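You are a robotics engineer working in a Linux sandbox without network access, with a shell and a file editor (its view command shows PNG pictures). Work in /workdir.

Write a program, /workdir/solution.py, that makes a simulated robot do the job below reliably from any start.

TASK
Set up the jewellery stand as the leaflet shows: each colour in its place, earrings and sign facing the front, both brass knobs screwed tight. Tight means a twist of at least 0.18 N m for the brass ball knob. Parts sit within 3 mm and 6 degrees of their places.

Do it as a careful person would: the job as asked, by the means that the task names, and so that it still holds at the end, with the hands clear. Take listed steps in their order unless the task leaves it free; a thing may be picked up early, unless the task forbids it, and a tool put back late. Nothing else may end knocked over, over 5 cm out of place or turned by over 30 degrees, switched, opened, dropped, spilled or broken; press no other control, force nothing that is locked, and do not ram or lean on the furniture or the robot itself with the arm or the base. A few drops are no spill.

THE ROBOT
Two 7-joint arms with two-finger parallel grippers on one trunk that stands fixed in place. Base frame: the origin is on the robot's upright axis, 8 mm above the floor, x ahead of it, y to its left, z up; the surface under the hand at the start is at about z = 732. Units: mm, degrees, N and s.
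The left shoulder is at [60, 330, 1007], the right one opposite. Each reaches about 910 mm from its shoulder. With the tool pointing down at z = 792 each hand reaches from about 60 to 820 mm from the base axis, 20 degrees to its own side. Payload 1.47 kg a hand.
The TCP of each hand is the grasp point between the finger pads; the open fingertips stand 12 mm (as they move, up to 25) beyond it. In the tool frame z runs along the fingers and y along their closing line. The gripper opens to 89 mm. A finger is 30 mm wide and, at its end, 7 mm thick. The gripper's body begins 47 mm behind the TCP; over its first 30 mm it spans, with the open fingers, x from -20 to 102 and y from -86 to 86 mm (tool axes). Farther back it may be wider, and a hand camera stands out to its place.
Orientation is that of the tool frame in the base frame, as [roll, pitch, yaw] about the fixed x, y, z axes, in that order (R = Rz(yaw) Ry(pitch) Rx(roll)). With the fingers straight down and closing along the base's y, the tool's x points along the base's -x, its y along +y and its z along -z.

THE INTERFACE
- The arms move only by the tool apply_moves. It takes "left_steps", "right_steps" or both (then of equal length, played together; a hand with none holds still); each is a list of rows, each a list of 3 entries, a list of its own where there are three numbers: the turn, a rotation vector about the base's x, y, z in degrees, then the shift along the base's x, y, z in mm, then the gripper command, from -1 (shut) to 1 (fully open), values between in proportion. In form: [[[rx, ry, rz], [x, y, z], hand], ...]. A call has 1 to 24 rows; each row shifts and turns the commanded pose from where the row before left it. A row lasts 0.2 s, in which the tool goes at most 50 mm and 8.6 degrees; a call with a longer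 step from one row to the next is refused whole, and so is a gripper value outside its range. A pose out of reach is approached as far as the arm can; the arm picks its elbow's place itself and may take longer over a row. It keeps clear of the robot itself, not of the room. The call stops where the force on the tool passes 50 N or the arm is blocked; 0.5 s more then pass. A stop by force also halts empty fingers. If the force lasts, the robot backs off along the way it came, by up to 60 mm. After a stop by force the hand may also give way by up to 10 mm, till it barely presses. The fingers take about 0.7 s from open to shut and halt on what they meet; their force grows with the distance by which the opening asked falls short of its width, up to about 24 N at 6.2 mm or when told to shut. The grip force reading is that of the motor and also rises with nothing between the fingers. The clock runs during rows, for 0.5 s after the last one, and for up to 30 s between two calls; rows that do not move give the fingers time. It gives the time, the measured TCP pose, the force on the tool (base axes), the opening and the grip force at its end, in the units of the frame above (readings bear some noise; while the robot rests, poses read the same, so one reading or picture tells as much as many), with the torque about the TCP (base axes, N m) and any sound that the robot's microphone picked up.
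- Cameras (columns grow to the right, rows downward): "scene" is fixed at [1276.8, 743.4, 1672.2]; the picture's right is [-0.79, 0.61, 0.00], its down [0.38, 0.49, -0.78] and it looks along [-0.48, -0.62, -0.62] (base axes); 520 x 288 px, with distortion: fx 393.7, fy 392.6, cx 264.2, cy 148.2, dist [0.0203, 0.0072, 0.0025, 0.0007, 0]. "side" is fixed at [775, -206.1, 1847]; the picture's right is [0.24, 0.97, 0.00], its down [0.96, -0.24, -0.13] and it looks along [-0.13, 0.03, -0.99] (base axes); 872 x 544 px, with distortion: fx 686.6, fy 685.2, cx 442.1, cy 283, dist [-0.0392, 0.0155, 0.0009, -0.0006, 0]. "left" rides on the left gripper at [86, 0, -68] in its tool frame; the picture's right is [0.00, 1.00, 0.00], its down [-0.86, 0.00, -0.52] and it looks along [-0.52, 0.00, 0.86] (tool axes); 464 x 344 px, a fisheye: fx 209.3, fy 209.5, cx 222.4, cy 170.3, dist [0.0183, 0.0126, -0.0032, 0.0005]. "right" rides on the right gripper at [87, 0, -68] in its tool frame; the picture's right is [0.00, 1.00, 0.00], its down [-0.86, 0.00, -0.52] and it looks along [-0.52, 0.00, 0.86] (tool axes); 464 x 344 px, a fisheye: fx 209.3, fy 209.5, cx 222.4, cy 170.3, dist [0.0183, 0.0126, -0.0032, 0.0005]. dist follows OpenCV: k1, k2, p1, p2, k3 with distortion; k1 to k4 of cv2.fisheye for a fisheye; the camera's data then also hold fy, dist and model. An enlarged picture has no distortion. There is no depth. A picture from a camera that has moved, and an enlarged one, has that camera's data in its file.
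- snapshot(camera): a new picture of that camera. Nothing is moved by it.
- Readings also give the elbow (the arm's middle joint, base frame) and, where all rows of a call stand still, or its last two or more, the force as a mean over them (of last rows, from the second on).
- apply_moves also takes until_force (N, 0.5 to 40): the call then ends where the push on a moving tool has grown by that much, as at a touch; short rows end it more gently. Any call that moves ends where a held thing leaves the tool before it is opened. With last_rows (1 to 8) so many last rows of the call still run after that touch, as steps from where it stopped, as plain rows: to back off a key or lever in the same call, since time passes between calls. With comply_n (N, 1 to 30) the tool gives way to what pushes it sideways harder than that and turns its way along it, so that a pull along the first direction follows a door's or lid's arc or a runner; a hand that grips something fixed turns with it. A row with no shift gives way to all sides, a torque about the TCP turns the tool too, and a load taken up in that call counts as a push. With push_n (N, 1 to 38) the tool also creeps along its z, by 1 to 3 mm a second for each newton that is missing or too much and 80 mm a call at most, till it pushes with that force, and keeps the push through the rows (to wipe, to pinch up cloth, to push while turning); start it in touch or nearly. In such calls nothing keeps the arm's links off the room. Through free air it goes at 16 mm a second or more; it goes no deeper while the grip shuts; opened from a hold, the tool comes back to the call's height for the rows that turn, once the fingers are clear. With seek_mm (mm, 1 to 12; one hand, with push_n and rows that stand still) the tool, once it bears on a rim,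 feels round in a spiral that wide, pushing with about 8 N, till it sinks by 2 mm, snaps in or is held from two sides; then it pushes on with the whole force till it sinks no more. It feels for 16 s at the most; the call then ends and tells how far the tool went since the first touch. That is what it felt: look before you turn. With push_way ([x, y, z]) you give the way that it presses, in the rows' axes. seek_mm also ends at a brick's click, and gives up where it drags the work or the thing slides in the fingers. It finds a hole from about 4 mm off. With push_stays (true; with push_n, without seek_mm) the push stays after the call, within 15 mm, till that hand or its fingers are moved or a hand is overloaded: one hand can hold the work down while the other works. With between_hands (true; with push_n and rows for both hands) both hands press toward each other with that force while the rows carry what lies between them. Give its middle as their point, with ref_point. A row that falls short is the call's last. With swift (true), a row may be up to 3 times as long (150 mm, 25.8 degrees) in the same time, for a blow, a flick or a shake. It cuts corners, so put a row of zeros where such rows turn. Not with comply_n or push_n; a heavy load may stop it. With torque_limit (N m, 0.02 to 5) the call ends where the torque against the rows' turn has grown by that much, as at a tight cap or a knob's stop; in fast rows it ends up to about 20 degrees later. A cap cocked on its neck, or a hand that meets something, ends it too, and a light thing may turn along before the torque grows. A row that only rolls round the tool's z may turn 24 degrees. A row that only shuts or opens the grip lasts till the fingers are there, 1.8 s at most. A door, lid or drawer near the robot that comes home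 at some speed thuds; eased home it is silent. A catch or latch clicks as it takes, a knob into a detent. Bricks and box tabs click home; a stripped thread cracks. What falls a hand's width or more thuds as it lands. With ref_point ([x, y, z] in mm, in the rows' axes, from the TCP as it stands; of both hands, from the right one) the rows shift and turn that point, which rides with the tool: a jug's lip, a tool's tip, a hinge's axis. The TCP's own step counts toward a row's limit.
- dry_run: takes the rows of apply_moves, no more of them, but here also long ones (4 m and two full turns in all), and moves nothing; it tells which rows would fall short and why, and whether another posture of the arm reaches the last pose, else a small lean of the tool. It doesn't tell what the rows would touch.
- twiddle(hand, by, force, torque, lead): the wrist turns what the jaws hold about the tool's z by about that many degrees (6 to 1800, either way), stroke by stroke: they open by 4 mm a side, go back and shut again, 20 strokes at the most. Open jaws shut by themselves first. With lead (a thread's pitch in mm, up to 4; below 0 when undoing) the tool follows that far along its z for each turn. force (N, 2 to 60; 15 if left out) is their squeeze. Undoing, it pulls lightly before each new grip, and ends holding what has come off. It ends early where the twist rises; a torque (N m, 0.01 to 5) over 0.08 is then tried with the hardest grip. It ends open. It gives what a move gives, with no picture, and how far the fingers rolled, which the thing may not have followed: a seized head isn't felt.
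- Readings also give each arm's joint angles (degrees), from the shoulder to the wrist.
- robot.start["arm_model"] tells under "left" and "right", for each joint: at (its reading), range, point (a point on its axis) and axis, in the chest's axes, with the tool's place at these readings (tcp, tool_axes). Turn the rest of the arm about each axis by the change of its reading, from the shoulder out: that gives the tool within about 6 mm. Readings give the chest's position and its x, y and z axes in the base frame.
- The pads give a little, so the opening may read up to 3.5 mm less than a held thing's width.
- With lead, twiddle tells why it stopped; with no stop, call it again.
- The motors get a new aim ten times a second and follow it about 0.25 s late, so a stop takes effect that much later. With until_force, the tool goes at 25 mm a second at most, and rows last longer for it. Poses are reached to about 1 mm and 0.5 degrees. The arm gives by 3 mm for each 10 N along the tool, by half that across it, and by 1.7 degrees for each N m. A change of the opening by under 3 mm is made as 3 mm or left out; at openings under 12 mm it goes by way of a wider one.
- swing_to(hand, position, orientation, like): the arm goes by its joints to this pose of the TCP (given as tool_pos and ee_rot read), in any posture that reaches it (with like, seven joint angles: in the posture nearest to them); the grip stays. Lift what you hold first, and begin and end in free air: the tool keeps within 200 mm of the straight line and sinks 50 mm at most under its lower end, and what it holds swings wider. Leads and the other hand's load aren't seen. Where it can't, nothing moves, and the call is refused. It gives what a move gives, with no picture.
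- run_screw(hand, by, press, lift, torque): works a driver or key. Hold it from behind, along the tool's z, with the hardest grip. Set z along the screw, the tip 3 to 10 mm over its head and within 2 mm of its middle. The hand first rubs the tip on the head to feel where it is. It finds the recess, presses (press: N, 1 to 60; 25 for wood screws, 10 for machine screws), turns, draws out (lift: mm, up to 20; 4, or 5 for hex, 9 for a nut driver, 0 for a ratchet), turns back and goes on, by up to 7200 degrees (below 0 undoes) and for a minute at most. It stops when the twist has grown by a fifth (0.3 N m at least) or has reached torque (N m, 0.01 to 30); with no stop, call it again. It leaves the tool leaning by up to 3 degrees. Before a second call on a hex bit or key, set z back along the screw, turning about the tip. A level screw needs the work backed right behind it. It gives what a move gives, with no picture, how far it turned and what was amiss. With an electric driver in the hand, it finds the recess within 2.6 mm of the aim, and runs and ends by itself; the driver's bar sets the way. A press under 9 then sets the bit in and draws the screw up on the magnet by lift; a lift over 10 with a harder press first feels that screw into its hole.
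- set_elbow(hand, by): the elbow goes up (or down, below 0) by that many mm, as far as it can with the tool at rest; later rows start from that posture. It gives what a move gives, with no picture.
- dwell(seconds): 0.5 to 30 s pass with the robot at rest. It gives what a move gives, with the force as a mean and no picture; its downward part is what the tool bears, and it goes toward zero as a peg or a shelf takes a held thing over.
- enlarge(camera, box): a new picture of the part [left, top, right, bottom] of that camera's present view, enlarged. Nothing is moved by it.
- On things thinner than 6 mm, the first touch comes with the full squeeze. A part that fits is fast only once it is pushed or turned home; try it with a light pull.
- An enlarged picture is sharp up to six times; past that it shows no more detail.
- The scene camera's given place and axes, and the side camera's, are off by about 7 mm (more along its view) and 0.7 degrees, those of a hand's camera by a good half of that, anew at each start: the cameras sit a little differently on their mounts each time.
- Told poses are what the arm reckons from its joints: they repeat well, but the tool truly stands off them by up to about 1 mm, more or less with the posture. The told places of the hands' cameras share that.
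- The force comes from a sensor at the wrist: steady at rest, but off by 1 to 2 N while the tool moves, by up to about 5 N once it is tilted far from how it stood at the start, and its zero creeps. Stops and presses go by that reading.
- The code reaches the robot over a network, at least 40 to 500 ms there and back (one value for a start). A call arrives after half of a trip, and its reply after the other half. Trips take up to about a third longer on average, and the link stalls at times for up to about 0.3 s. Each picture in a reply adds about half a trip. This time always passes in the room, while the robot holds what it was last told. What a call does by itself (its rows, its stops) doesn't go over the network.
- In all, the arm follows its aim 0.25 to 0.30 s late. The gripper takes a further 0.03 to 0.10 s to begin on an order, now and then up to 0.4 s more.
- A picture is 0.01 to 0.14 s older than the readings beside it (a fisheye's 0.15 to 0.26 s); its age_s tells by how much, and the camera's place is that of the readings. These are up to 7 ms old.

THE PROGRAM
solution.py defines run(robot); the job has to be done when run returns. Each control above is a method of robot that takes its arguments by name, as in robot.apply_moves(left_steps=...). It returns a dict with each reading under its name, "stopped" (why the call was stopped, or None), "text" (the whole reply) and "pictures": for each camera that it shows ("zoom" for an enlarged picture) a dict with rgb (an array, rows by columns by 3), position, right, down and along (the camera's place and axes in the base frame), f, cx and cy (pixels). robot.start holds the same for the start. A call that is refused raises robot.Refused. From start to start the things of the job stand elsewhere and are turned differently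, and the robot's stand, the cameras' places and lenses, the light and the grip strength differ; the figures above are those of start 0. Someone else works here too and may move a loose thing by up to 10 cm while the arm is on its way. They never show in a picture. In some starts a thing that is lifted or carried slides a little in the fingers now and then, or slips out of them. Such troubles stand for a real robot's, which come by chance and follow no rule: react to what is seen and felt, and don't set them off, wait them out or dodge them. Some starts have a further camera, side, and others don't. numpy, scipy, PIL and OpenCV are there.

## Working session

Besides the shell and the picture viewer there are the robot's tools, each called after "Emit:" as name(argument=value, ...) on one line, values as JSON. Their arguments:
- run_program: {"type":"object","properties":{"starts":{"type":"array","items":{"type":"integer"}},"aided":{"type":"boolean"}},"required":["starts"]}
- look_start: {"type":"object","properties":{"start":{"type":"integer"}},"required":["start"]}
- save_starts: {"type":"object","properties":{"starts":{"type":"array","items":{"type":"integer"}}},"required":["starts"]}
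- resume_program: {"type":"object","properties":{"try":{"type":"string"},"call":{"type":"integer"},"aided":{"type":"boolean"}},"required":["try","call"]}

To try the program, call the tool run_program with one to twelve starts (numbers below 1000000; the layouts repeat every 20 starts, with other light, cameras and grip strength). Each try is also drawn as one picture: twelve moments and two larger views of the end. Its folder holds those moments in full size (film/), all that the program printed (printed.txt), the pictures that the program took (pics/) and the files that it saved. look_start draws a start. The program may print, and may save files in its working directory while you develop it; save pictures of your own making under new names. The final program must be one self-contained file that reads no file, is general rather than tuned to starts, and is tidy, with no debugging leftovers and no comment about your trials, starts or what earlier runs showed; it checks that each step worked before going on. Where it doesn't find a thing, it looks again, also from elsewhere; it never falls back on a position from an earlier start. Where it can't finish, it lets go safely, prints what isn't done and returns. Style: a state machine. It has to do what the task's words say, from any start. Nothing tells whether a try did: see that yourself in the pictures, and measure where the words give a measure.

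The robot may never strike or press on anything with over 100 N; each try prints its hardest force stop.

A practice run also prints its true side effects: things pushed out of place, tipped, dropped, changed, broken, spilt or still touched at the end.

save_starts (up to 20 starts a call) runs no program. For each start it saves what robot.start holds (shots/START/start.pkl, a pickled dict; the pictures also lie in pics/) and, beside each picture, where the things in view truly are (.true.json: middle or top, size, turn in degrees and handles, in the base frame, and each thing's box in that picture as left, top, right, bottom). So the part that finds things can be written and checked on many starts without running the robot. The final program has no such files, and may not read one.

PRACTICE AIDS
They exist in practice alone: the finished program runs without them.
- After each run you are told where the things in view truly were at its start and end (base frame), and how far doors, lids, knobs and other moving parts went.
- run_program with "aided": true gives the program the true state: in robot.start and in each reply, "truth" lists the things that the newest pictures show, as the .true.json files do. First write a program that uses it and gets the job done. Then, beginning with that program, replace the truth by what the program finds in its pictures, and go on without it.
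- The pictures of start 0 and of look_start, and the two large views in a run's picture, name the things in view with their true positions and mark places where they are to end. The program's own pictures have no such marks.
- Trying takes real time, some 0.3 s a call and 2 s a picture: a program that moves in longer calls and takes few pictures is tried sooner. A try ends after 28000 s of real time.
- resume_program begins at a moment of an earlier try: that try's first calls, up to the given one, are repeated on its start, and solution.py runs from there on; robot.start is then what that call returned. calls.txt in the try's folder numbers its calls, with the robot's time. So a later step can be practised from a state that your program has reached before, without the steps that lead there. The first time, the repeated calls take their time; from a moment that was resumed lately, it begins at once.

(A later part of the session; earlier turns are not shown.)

View /workdir/v/fin0.png

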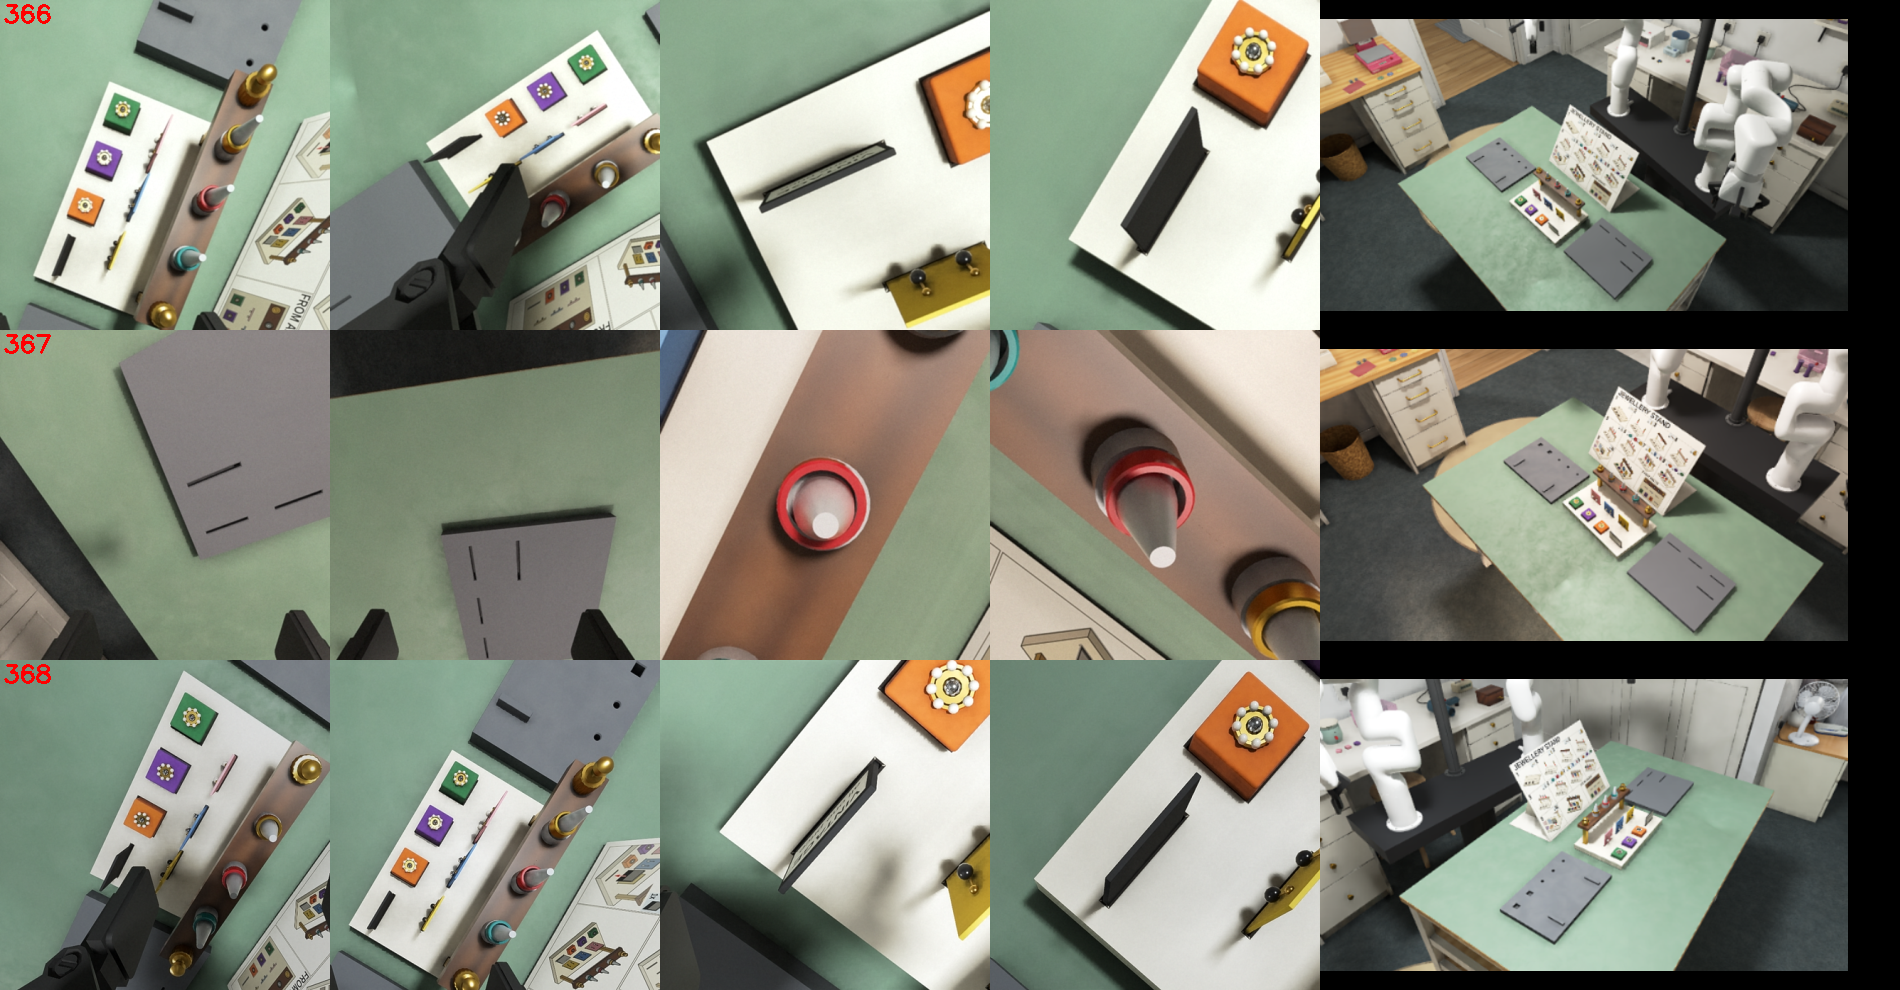

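View /workdir/v/fin1.png

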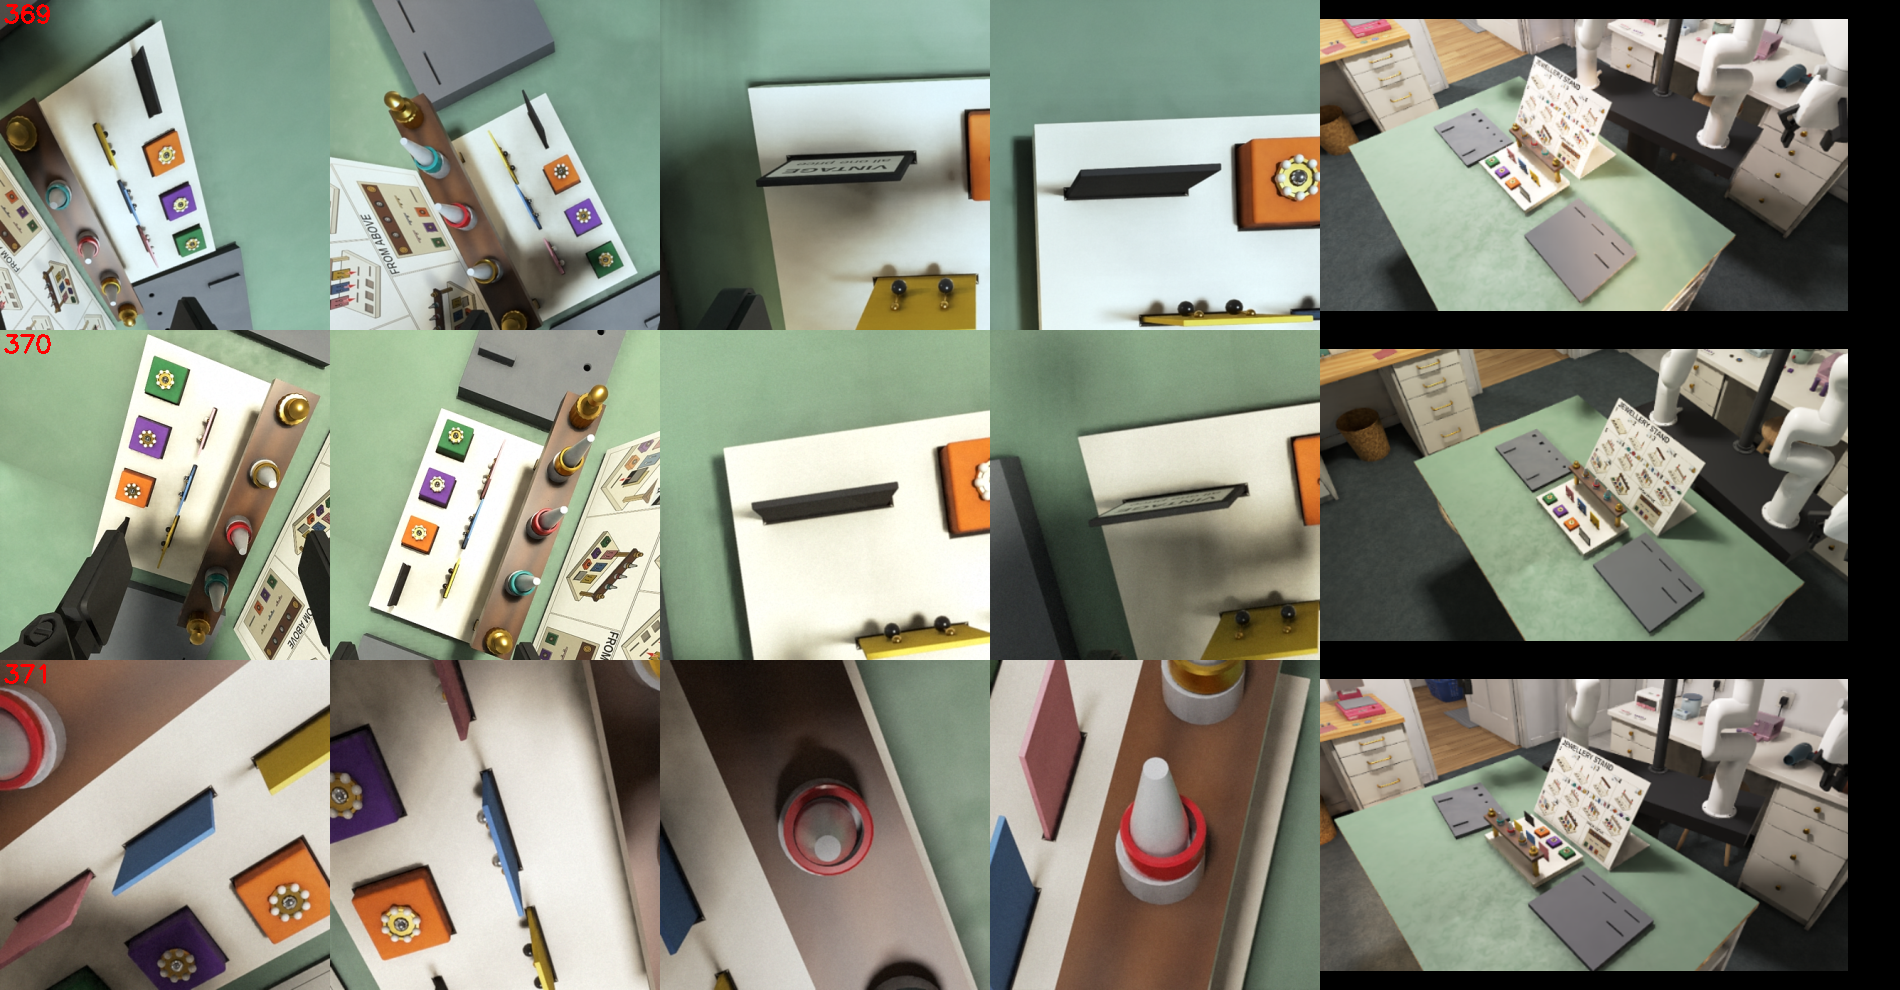

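```bash
cd /workdir && sed -n '/^def likeness/,$p' src/30_pictures.py; sed -n '1,/def anchor/p' src/35_scene.py | sed -n '/def score/,$p' | head -150; sed -n '/def locate/,$p' src/55_look.py
```

```text
def likeness(picture, shape, colour, pose, blockers):
    """How well a picture shows a thing at a pose (0 to 1), and how much the picture can tell about it."""
    support, count = edge_support(picture, shape, pose, blockers, 0.4)
    mask, corner = picture.silhouette(shape, pose, 1)
    pixels = np.argwhere(mask)[::max(1, int(mask.sum()) // 150), ::-1] + corner
    if count < 8 or not len(pixels):
        return 0.0, 0.0
    back, middle = inverse(pose), apply(pose, shape.middle)
    depths = norm(middle - picture.eye) + np.linspace(-1, 1, 15) * shape.radius
    along = picture.eye + picture.ray(pixels)[:, None] * depths[:, None]
    inside = np.maximum(shape.distance(apply(back, along).reshape(-1, 3)), 0).reshape(len(pixels), -1)
    seen = picture.free(along[np.arange(len(pixels)), inside.argmin(1)] + 1.5 * Z, blockers)
    if not seen.any():
        return 0.0, 0.0
    where = tuple(pixels[seen, ::-1].T)
    glare = picture.rgb[where].min(1) > 225
    score = support * min(1.0, 0.2 + 1.5 * np.maximum(picture.tint(colour)[where], 0.4 * glare).mean())

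    def share(marks):
        """How much of the colour shows at some points of the shape, or None if they are not seen against its body."""
        marks = apply(pose, marks[~shape.hides(marks, apply(back, picture.eye), -0.12)])
        body = cv2.convexHull(np.float32(picture.project(apply(pose, shape.corners[0]))))
        marks = [pixel for pixel in picture.project(marks[picture.free(marks, blockers)])
                 if cv2.pointPolygonTest(body, tuple(pixel), True) > 2]
        return sample(picture.tint(colour), np.array([marks])).mean() if marks else None

    trim, blank = share(shape.trim), share(shape.blank)
    if trim is not None:
        score *= 1.12 - 0.24 * trim
    if blank is not None:
        score *= 1 - 0.5 * max(0, picture.tint(colour)[where].mean() - blank - 0.1)
    return score, seen.mean() * min(3.0, picture.scale(middle))


class Finder:
    """Slides the outlines of shapes over a picture that has been redrawn from above."""

    BINS, PAD = 12, 140

    def __init__(self, picture, middle, half, cell, blockers=()):
        self.view, self.seen = picture.from_above(middle, half, cell)
        for shape, pose in blockers:
            mask, corner = self.view.silhouette(shape, pose, 0)
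            self.seen *= 1 - cv2.warpAffine(mask, np.c_[np.eye(2), corner], self.seen.shape)
        (slope_u, slope_v), layers = self.view.slopes, []
        faint = 2.5 * self.view.grain + 0.02 * norm(self.view.rgb)
        for phase in np.arange(self.BINS) * np.pi / self.BINS:
            cosine, sine = np.float32([np.cos(phase), np.sin(phase)])
            across, along = norm(slope_u * cosine + slope_v * sine), norm(slope_v * cosine - slope_u * sine)
            clear = cv2.GaussianBlur((across > 2.8 * along) * across ** 2 / (across ** 2 + faint ** 2), (0, 0), 0.6)
            layers.append(np.pad(np.float32(clear * self.seen), self.PAD))
        self.edges = np.array(layers)
        self.edges -= cv2.blur(self.edges.mean(0), (15, 15))
        self.cell, self.tints = cell, {}

    def tint(self, colour):
        if colour not in self.tints:
            self.tints[colour] = np.pad(self.view.tint(colour) * self.seen, self.PAD)
        return self.tints[colour]

    def spots(self, colour, apart, most):
        """The pixels round which there is most of a colour together with edges."""
        weight = cv2.GaussianBlur(self.tint(colour) * self.edges.max(0), (0, 0), 0.4 * apart / self.cell)
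        weight, found = weight[self.PAD:-self.PAD, self.PAD:-self.PAD].copy(), []
        while len(found) < most and weight.max() > 0.02:
            found.append(np.unravel_index(weight.argmax(), weight.shape)[::-1])
            cv2.circle(weight, found[-1], int(apart / self.cell), 0, -1)
        return found

    def slide(self, shape, colour, pose, reach, blockers=None):
        """The best match within reach mm of a pose, and the line of sight on which the shape's middle then lies."""
        _, pixels, normals = self.view.outline(shape, pose, blockers)
        span, rim = int(reach / self.cell), max(2, int(4 / self.cell))
        mask, corner = self.view.silhouette(shape, pose, rim)
        left, top = corner + self.PAD - span
        patch = self.tint(colour)[max(top, 0):top + len(mask) + 2 * span, max(left, 0):left + mask.shape[1] + 2 * span]
        if len(pixels) < 8 or patch.shape != (len(mask) + 2 * span, mask.shape[1] + 2 * span):
            return 0.0, -Z
        bins = np.round(np.arctan2(normals[:, 1], normals[:, 0]) * self.BINS / np.pi).astype(int) % self.BINS
        scores = np.zeros((2 * span + 1,) * 2, np.float32)
        for layer, (u, v) in zip(bins, np.round(pixels).astype(int) + self.PAD):
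            scores += self.edges[layer, v - span:v + span + 1, u - span:u + span + 1]
        around = cv2.dilate(mask, np.ones((2 * rim + 1,) * 2)) - mask
        kernel = np.float32(mask / max(1, mask.sum()) - 0.5 * around / max(1, around.sum()))
        scores = scores / len(pixels) + 0.5 * cv2.matchTemplate(patch, kernel, cv2.TM_CCORR)
        moved = np.array(np.unravel_index(scores.argmax(), scores.shape)[::-1]) - span
        return float(scores.max()), self.view.ray(self.view.project(apply(pose, shape.middle)) + moved)
    def locate(self, part, before, least=PASSABLE):
        """Measure the pose of a part from nearby. Returns whether it is about where it was thought to be."""
        scene = self.scene
        for _ in range(3):
            expected = part.middle
            pictures = self.views(expected, part.shape.radius + 30, of=part)
            score, pose = scene.find(part, pictures, expected, 25)
            if score < least:
                break
            part.pose = scene.tidied(part, pose)
            if part.kind in SLOTTED:
                scene.orient(part, pictures, before)
            if norm((part.middle - expected)[:2]) < 25:
                return True
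        return False

    def search(self, part):
        """Look for a part round where it was last seen, and then all over the table. Returns whether it is found."""
        scene = self.scene
        before = scene.tray_of(part.kind).pose if part.pose is None else part.pose
        last = np.array([*apply(before, part.shape.middle)[:2], scene.table + TRAY_TOP])
        patches = apply(scene.row, list(itertools.product((-70, 130), range(-480, 481, 240), [TRAY_TOP])))
        for middle in [last, *sorted(patches, key=lambda patch: norm(patch - last))]:
            part.pose = None
            score, part.pose = scene.find(part, self.views(middle, 170), middle, 150)
            if score > FAINT and self.locate(part, before):
                return True
        part.pose = None
        return False
```

```bash
cd /workdir && grep "plan_card\|survey" runs/058_start326/log.txt | cut -c1-130; grep -n "FAINT" src/3*.py | head -3; grep -n "    def " src/35_scene.py
```

```text
48 survey_post0 741.9572598471749 [743.7  30.3 754. ] [-3.7 -2.2 -6.6  0.2 -0.  -0.1  0.3 -0.4 -0.2] [-4.9 -2.1  6.5 -0.3 -0.1 -0.
666 plan_card0 SETBACK no grip takes the pink card to its place for now
670 plan_card1 left cost 3.8 GRASP goal lean 19/19 tilt 0 18 18 1s
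690 plan_card2 left cost 2.6 GRASP goal lean 6/7 tilt 0 18 18 1s
711 plan_card0 left cost 7.0 GRASP goal lean 31/31 tilt 0 18 18 0s
754 plan_card0 left cost 7.7 GRASP goal lean 30/31 tilt 0 18 18 0s
796 plan_card0 left cost 9.8 GRASP goal lean 32/31 tilt 0 18 18 1s
838 plan_card0 SETBACK the pink card is taking many moves
842 plan_card0 left cost 9.9 GRASP goal lean 32/31 tilt 0 18 18 1s
884 plan_card0 left cost 9.8 GRASP goal lean 32/31 tilt 0 18 18 1s
929 plan_card0 left cost 7.7 GRASP goal lean 31/31 tilt 0 18 18 1s
977 plan_card0 left cost 16.5 GRASP [582.6 427.1 747. ] lean 49/49 tilt 0 18 18 3s
999 plan_card0 SETBACK the pink card is taking many moves
1003 plan_card0 left cost 7.1 GRASP goal lean 31/31 tilt 0 18 18 0s
1048 plan_card0 left cost 7.8 GRASP goal lean 31/31 tilt 0 18 18 0s
src/35_scene.py:5:SURE, PLAIN, LIKELY, PASSABLE, FAINT = 0.6, 0.52, 0.45, 0.405, 0.3
src/35_scene.py:317:        if thing.kind not in SLOTTED or not FAINT < best[0] < 0.75:
16:    def shape(self):
20:    def middle(self):
23:    def __str__(self):
40:    def round_trip(period, step):
51:    def __init__(self):
60:    def known(self, *but):
63:    def solids(self, *but):
66:    def without(self, *parts):
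72:    def row(self):
76:    def places(self, kind):
80:    def is_built_in(self, part):
83:    def borne(self, kind, place):
89:    def tray_of(self, kind):
92:    def tray_seats(self, kind):
96:    def seats(self, kind):
100:    def seat_of(self, kind, pose):
105:    def ground(self, points):
115:    def board_under(self, pose):
119:    def gap_below(self, shape, pose):
123:    def landings(self, shape, orientation, picture, ray):
130:    def tidied(self, thing, pose):
151:    def rate(self, thing, pose, pictures):
161:    def is_mirage(self, plate, pose):
169:    def overlaps(self, thing, pose):
176:    def find_fixed(self, thing, pictures, middle, reach, yaws):
191:        def support(pose):
198:    def find_leaflet(self, pictures, reach):
202:        def support(pose, slack):
212:    def guesses(self, thing, picture, middle, reach, leaning):
235:    def patch_guesses(self, thing, pictures, middle):
245:        def pose_of(values, orientation):
248:        def misfit(*guess):
260:    def best_of(self, thing, poses, pictures):
264:    def find_in(self, thing, pictures, seat):
274:    def refind(self, thing, picture):
282:    def find_seated(self, thing, pictures, middle, reach):
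288:    def orient(self, plate, pictures, before):
292:        def evidence(pose):
308:    def find_loose(self, thing, pictures, middle, reach, leaning=False):
324:    def find(self, thing, pictures, middle, reach):
335:    def room(self, shape, pose, *but, most=12.0):
344:    def in_the_way(self, part, poses):
350:    def overshadowed(self):
356:    def room_for_balls(self, middles, radii, *but):
364:    def anchor(self, board, pictures, *but):
373:        def supports(pose):
382:    def shift_board(self, board, change, *but):
388:    def settle(self):
392:    def true_place(self, kind, place, pictures):
394:        def moved_with(bearer, guess):
403:    def calibrate(self, cameras, views, finger_views):
405:        def unpack(values):
410:        def as_seen(view, values):
430:    def balance_colours(self, camera, pictures):
```

```bash
cd /workdir && sed -n '130,175p;258,334p;430,450p' src/35_scene.py; sed -n '/def tint/,/^    def /p' src/30_pictures.py | head -30; grep -n "^COLOURS\|^HUES\|^TINTS" -A8 src/*.py; cat src/40_arm.py
```

```text
    def tidied(self, thing, pose):
        """The plainest of the poses that look the same: flat on the ground if nearly so, a round part's y level."""
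        shape = thing.shape
        if thing.kind in ("ring", "bridge") and pose[2, 2] < 0:
            pose = pose @ turn(180 * Y, shape.middle)
        if tilt_of(pose) < 60 / shape.radius and thing.kind in STANDING:
            pose = turn(swing(pose[:3, 2], Z), apply(pose, shape.middle)) @ pose
        if thing.kind in SLOTTED and abs(pose[2, 0]) > 0.998:
            pose = turn(swing(pose[:3, 0], pose[2, 0] * Z), apply(pose, shape.middle)) @ pose
        seat = self.seat_of(thing.kind, pose)
        if thing.kind == "post" and seat is not None and tilt_of(pose) < 6:  # Gripped askew, it would jam.
            pose = centred(shape, seat, apply(pose, shape.middle))
        height = self.gap_below(shape, pose) if seat is None else (pose - seat)[2, 3]
        if abs(height) < 2.4:
            pose = shift(z=-height) @ pose
        if SYMMETRY[thing.kind]:
            return pose
        board = min(self.boards, key=lambda b: b.shape.distance(apply(inverse(b.pose), pose[None, :3, 3]))[0])
        level = np.cross(Z, pose[:3, 2]) if tilt_of(pose) > 8 else board.pose[:3, 1]
        return pose @ turn((heading(level @ pose[:3, :3]) - 90) * Z)

    def rate(self, thing, pose, pictures):
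        """How well the pictures bear out that a thing has this pose (0 to 1)."""
        solids, colour = self.solids(thing), thing.colour
        if colour == "grey" and pose[2, 3] > self.table + POST_SHOULDER:  # The bridge throws its colour on a cone.
            colour = "tinged"
        scores, weights = np.transpose([likeness(p, thing.shape, colour, pose, solids) for p in pictures])
        if thing.kind == "sign" and (tilt_of(pose) > 15 or self.seat_of("sign", pose) is None):
            weights *= [abs(facing(p, pose)) > 14 for p in pictures]  # Edge on, any dark line would pass for it.
        return float(scores @ weights / max(weights.sum(), 0.5))

    def is_mirage(self, plate, pose):
        """Whether a pose would let a plate float or sink, or lay it on a corner or a pocket of a board."""
        middle, outline = apply(pose, [plate.shape.middle]), apply(pose, plate.shape.skin)
        rims = np.vstack([apply(board.pose, board.shape.points) for board in self.boards])
        shared = (norm(outline[:, None, :2] - rims[:, :2]).min(1) < 5).mean()
        return (self.room(plate.shape, pose, plate) > 7 or middle[0, 2] < self.ground(middle)[0] - 0.5
                or (abs(pose[2, 0]) > 0.9 and shared > 0.45))

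    def overlaps(self, thing, pose):
        if thing.kind == "sign" and self.is_mirage(thing, pose):
            return True
        points = apply(pose, thing.shape.middle + 0.8 * (thing.shape.points - thing.shape.middle))
        return any((shape.distance(apply(inverse(place), points)) < 0).mean() > 0.3
                   for shape, place in self.solids(thing, *self.boards))

        return found

    def best_of(self, thing, poses, pictures):
        rated = [(self.rate(thing, pose, pictures), pose) for pose in poses if not self.overlaps(thing, pose)]
        return max(rated, key=lambda entry: entry[0], default=(0.0, None))

    def find_in(self, thing, pictures, seat):
        """Look for a part in a seat, in which it has some play. Returns the best rating and its pose."""
        guesses = [seat] + [shift(z=5) @ seat] * (thing.kind == "knob")
        if thing.kind in SLOTTED:
            guesses = [seat @ turn(lean * Y, 5 * Z) for lean in both_ways((2, 4, SLOT_PLAY, 1.5 * SLOT_PLAY))]
            guesses += [seat @ shift(0, 2 * side, 5.7) @ turn(12 * side * X) for side in (1, -1)]
        spin = 0.7 if thing.kind in SLOTTED else 3.0
        return self.best_of(thing, [fit(pictures, thing.shape, guess, self.solids(thing), near, 0.7, 1.5, spin)
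                                    for guess in guesses for near in (1.6, 4)], pictures)

    def refind(self, thing, picture):
        """Rate a part where it was just seen, and correct its pose, though not along the line of sight."""
        spin, tilt = 3 if SYMMETRY[thing.kind] else 0.01, 0.3 if thing.kind in SLOTTED else 0.01
        pose = fit([picture], thing.shape, thing.pose, self.solids(thing), 2.5, 0.01, tilt, spin)
        sight = unit(picture.eye - thing.middle)
        along = (apply(pose, thing.shape.middle) - thing.middle) @ sight
        return self.rate(thing, pose, [picture]), shift(*-along * sight[:2]) @ pose

    def find_seated(self, thing, pictures, middle, reach):
        """Look for a part in the seats near a point. Returns the best rating and its pose."""
        return max((self.find_in(thing, pictures, seat) for seat in self.seats(thing.kind)
                    if norm((seat[:3, 3] - middle)[:2]) < reach and not self.overlaps(thing, seat)),
                   key=lambda entry: entry[0], default=(0.0, None))

    def orient(self, plate, pictures, before):
        """Choose among the poses of a card or the sign that have the same outline."""
        shape, solids = plate.shape, self.solids(plate)

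        def evidence(pose):
            """What the edges on its front say; where they say nothing, it has most likely toppled the shorter way."""
            marks = []
            for picture in (one for one in pictures if shape.balls or facing(one, pose) > 12):
                inner = np.abs(picture.outline(shape, pose, solids)[0] - shape.middle) < shape.half_size - 2
                marks.extend(edge_matches(picture, shape, pose, solids, 0.4)[0][inner[:, 1:].all(1)])
            return sum(marks) - 0.25 * len(marks) - norm(turn_between(before, pose)) / 25

        upright = tilt_of(plate.pose) < 15
        if plate.doubtful or not upright:
            alike = [plate.pose @ turn(180 * axis, shape.middle * Z) for axis in (0 * X, X, Y, Z)]
            plate.pose = max(alike, key=evidence)
            plate.doubtful = not (upright and max(facing(picture, plate.pose) for picture in pictures) > 20)
        elif self.rate(plate, plate.pose @ turn(180 * Z), pictures) > 1.12 * self.rate(plate, plate.pose, pictures):
            plate.pose, plate.doubtful = plate.pose @ turn(180 * Z), True

    def find_loose(self, thing, pictures, middle, reach, leaning=False):
        """Look for a part that rests, or leans on something, near a point. Returns the best rating and its pose."""
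        solids = self.solids(thing)
        guesses = [guess for picture in pictures for guess in self.guesses(thing, picture, middle, reach, leaning)]
        guesses = [pose for _, pose in sorted(guesses, key=lambda entry: -entry[0])]
        level = [fit(pictures, thing.shape, pose, solids, 2.5, 0.7, 1.0) for pose in guesses[:12] if not leaning]
        guesses = guesses[:12] + self.patch_guesses(thing, pictures, middle) if leaning else guesses[:3]
        tilted = [fit(pictures, thing.shape, pose, solids, 4, 3.0, 12.0) for pose in guesses]
        best = self.best_of(thing, level + tilted, pictures)
        if thing.kind not in SLOTTED or not FAINT < best[0] < 0.75:
            return best
        alike = [best[1] @ turn(roll * X, thing.shape.middle) @ turn(flip * Z)
                 for roll in range(0, 360, 90) for flip in (0, 180)]
        alike = [fit(pictures, thing.shape, pose, solids, near, near, 12.0) for pose in alike for near in (4, 10)]
        return self.best_of(thing, [best[1], *alike], pictures)

    def find(self, thing, pictures, middle, reach):
        """Look for a part within reach mm of a point, in the likelier poses first. Returns a rating and the pose."""
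        best = self.find_seated(thing, pictures, middle, reach)
        for leaning, enough in ((False, LIKELY), (True, SURE)):
            if best[0] > enough:
                break
            score, pose = self.find_loose(thing, pictures, middle, reach, leaning)
            if score > best[0] + 0.04 * leaning:
                best = score, pose
        return best

    def balance_colours(self, camera, pictures):
        """Take a camera's colour cast from the trays, which are plain grey."""
        grid, greys = list(itertools.product(range(-90, 91, 10), range(-120, 121, 10), [TRAY_TOP])), [[1, 1, 1]]
        for picture, tray in itertools.product(pictures, self.boards[1:]):
            points = apply(tray.pose, grid)
            seen = picture.free(points, self.solids(tray)) & (picture.camera is camera)
            greys.extend(np.maximum(sample(picture.rgb, picture.project(points)[None])[0, seen], 1))
        camera.gains = np.float32(np.median([grey[1] / np.array(grey) for grey in greys], axis=0))
    def tint(self, colour):
        """How well each pixel matches a colour (0 to 1)."""
        if colour not in self.tints:
            hue, saturation, value = cv2.split(cv2.cvtColor(self.rgb * self.camera.gains, cv2.COLOR_RGB2HSV))
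            saturation = saturation * np.clip((254 - self.rgb.min(2)) / 20, 0, 1)
            wanted, tolerance, least, most = COLOURS[colour]
            match = np.clip(2.5 - 2 * np.abs((hue - wanted + 180) % 360 - 180) / tolerance, 0, 1)
            match *= np.clip(0.5 + np.minimum(saturation - least, most - saturation) / 0.07, 0, 1)
            if colour == "black":
                match *= np.clip(4.5 - 5 * value / np.median(value), 0, 1)
            self.tints[colour] = match.astype(np.float32)
        return self.tints[colour]

    def patch(self, colour, point, radius):
    def tint(self, colour):
        if colour not in self.tints:
            self.tints[colour] = np.pad(self.view.tint(colour) * self.seen, self.PAD)
        return self.tints[colour]

    def spots(self, colour, apart, most):
src/20_kit.py:26:COLOURS = {
src/20_kit.py-27-    "gold": (44, 14, 0.22, 1.1), "walnut": (23, 10, 0.22, 0.62), "orange": (25, 10, 0.55, 1.1),
src/20_kit.py-28-    "yellow": (48, 12, 0.4, 1.1), "green": (132, 16, 0.3, 1.1), "teal": (176, 18, 0.1, 1.1),
src/20_kit.py-29-    "blue": (213, 16, 0.16, 1.1), "purple": (274, 20, 0.22, 1.1), "pink": (355, 20, 0.11, 0.5),
src/20_kit.py-30-    "red": (359, 10, 0.33, 1.1), "grey": (0, 999, -1, 0.1), "black": (0, 999, -1, 0.3),
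src/20_kit.py-31-    "cream": (0, 999, -1, 0.16), "tinged": (0, 999, -1, 0.45),
src/20_kit.py-32-}
src/20_kit.py-33-
src/20_kit.py-34-
# ---------------------------------------------------------------------------
# The arms: where they reach, and how much room they need
# ---------------------------------------------------------------------------

EASY_POSTURE = np.array([0.0, 30, 0, 100, 0, 60, 0])
LONGEST_STRETCH = 641.0
AWKWARD = 10.0  # The strain of a wrist that is straight or bent backward.


class Arm:
    """The kinematics of an arm. Its methods take and give whole stacks of postures and poses."""

    def __init__(self, start, side):
        model, chest = start["arm_model"][side], shift(*start["chest position"])
        chest[:3, :3] = np.transpose(start["chest axes"])
        self.at, self.range = np.array(model["at"]), np.array(model["range"])
        self.points, self.axes = apply(chest, model["point"]), unit(model["axis"] @ chest[:3, :3].T)
        self.tool = shift(*apply(chest, model["tcp"]))
        self.tool[:3, :3] = Rotation.from_matrix(chest[:3, :3] @ np.transpose(model["tool_axes"])).as_matrix()
        self.shoulder = self.points[1]
        self.crosses = [np.cross(np.eye(3), axis) for axis in self.axes]

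    def forward(self, joints):
        """The tool's poses, and a point and the direction of each joint's axis."""
        angles = np.radians(joints - self.at)[..., None, None]
        rotation, offset, points, axes = np.tile(np.eye(3), (len(joints), 1, 1)), 0, [], []
        for i, cross in enumerate(self.crosses):
            points.append(rotation @ self.points[i] + offset)
            axes.append(rotation @ self.axes[i])
            step = np.sin(angles[:, i]) * cross + (1 - np.cos(angles[:, i])) * (cross @ cross)
            rotation = rotation + rotation @ step
            offset = points[-1] - rotation @ self.points[i]
        tools = np.tile(np.eye(4), (len(joints), 1, 1))
        tools[:, :3, :3], tools[:, :3, 3] = rotation, offset
        return tools @ self.tool, np.stack(points, 1), np.stack(axes, 1)

    def approach(self, joints, tools, rounds, moving=np.ones(7)):
        """The postures that come nearest to the poses by the least motion, and by how far they miss them."""
        for _ in range(rounds + 1):
            reached, points, axes = self.forward(joints)
            turns = Rotation.from_matrix(tools[:, :3, :3] @ reached[:, :3, :3].transpose(0, 2, 1)).as_rotvec()
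            errors = np.c_[(tools - reached)[:, :3, 3] / 1000, turns]
            slopes = np.dstack([np.cross(axes, reached[:, None, :3, 3] - points) / 1000, axes]) * moving[:, None]
            pull = np.linalg.solve(slopes.transpose(0, 2, 1) @ slopes + 2e-5 * np.eye(6), errors[..., None])
            steps = np.degrees(slopes @ pull)[..., 0]
            steps *= np.minimum(1, 25 / np.maximum(np.abs(steps).max(1, keepdims=True), 1e-9))
            joints = np.clip(joints + steps, self.range[:, 0] + 6, self.range[:, 1] - 6)
            joints[:, 3] = np.minimum(joints[:, 3], 152)
        return joints, norm(errors * [1000, 1000, 1000, 200, 200, 200])

    def postures(self, tools, any_wrist=False):
        """Postures with the elbow up for these poses, and the strain of each: infinite if it is out of reach."""
        tools = np.reshape(tools, (-1, 4, 4))
        joints = np.tile(EASY_POSTURE, (len(tools), 1))
        out = tools[:, :3, 3] - 247 * tools[:, :3, 2] - self.shoulder
        joints[:, 0] = np.degrees(np.arctan2(out[:, 1], out[:, 0])) * np.sign(self.axes[0, 2])
        easy, _, axes = self.forward(joints)
        relative = easy[:, :3, :3].transpose(0, 2, 1) @ tools[:, :3, :3]
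        roll = np.arctan2(relative[:, 1, 0] - relative[:, 0, 1], relative[:, 0, 0] + relative[:, 1, 1])
        joints[:, 6] = np.degrees(roll) * np.sign((axes[:, 6] * easy[:, :3, 2]).sum(1))
        joints, missed = self.approach(joints, tools, 9, np.arange(7) != 2)
        stretch = norm(self.forward(joints)[1][:, 4] - self.shoulder)
        strain = ((np.maximum(stretch - 600, 0) / 30) ** 2 + (joints[:, 6] / 130) ** 2 + (joints[:, 4] / 70) ** 4
                  + (np.maximum(30 - joints[:, 5], 0) / 15) ** 2)
        easy_wrist = (joints[:, 5] > 8) & (np.abs(joints[:, [4, 6]]) < [100, 160]).all(1)
        strain[~easy_wrist] = AWKWARD if any_wrist else np.inf
        return joints, np.where((missed < 0.5) & (stretch < LONGEST_STRETCH), strain, np.inf)

    def follow(self, joints, path):
        """The postures that the arm takes along a path of poses, or None if it cannot keep to it."""
        postures = [np.array([joints], float)]
        for tool in path:
            posture, missed = self.approach(postures[-1], tool[None], 2)
            if missed[0] > 1.5:
                return None
            postures.append(posture)
        return np.vstack(postures[1:])

    def balls(self, joints):
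        """The middles of balls that cover the arm down to the gripper, for each posture, and their radii."""
        tools, points, axes = self.forward(np.reshape(joints, (-1, 7)))
        shoulder, upper, elbow, wrist = points[:, 1:5].transpose(1, 0, 2)
        back = unit(axes[:, 4] * ((elbow - wrist) * axes[:, 4]).sum(1, keepdims=True))
        elbow_out, wrist_out = (axes[:, i] * np.sign(self.shoulder[1]) for i in (3, 5))
        sag = 4 * unit(elbow - wrist - 342 * back)
        flange, crown = (tools[:, :3, 3] - behind * tools[:, :3, 2] for behind in (170, 290))
        links = [(shoulder, upper, 48, 12), (elbow - 30 * elbow_out, elbow + 80 * elbow_out, 46, 6),
                 (elbow + 55 * elbow_out, wrist + 200 * back + sag, 42, 9),
                 (elbow + 80 * elbow_out, wrist + 260 * back + 75 * elbow_out, 44, 5),
                 (wrist + 260 * back + sag, wrist + 130 * back + sag, 44, 7), (wrist + 110 * back + sag, wrist, 42, 6),
                 (wrist + 130 * back + 25 * wrist_out, wrist + 30 * back + 70 * wrist_out, 40, 6),
                 (wrist - 20 * wrist_out, wrist + 72 * wrist_out, 41, 5), (crown, flange, 46, 6),
                 (wrist, flange, 44, 5)]
        middles = np.concatenate([np.linspace(a, b, count, axis=1) for a, b, _, count in links], axis=1)
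        return middles, np.concatenate([np.full(count, radius) for *_, radius, count in links])
```

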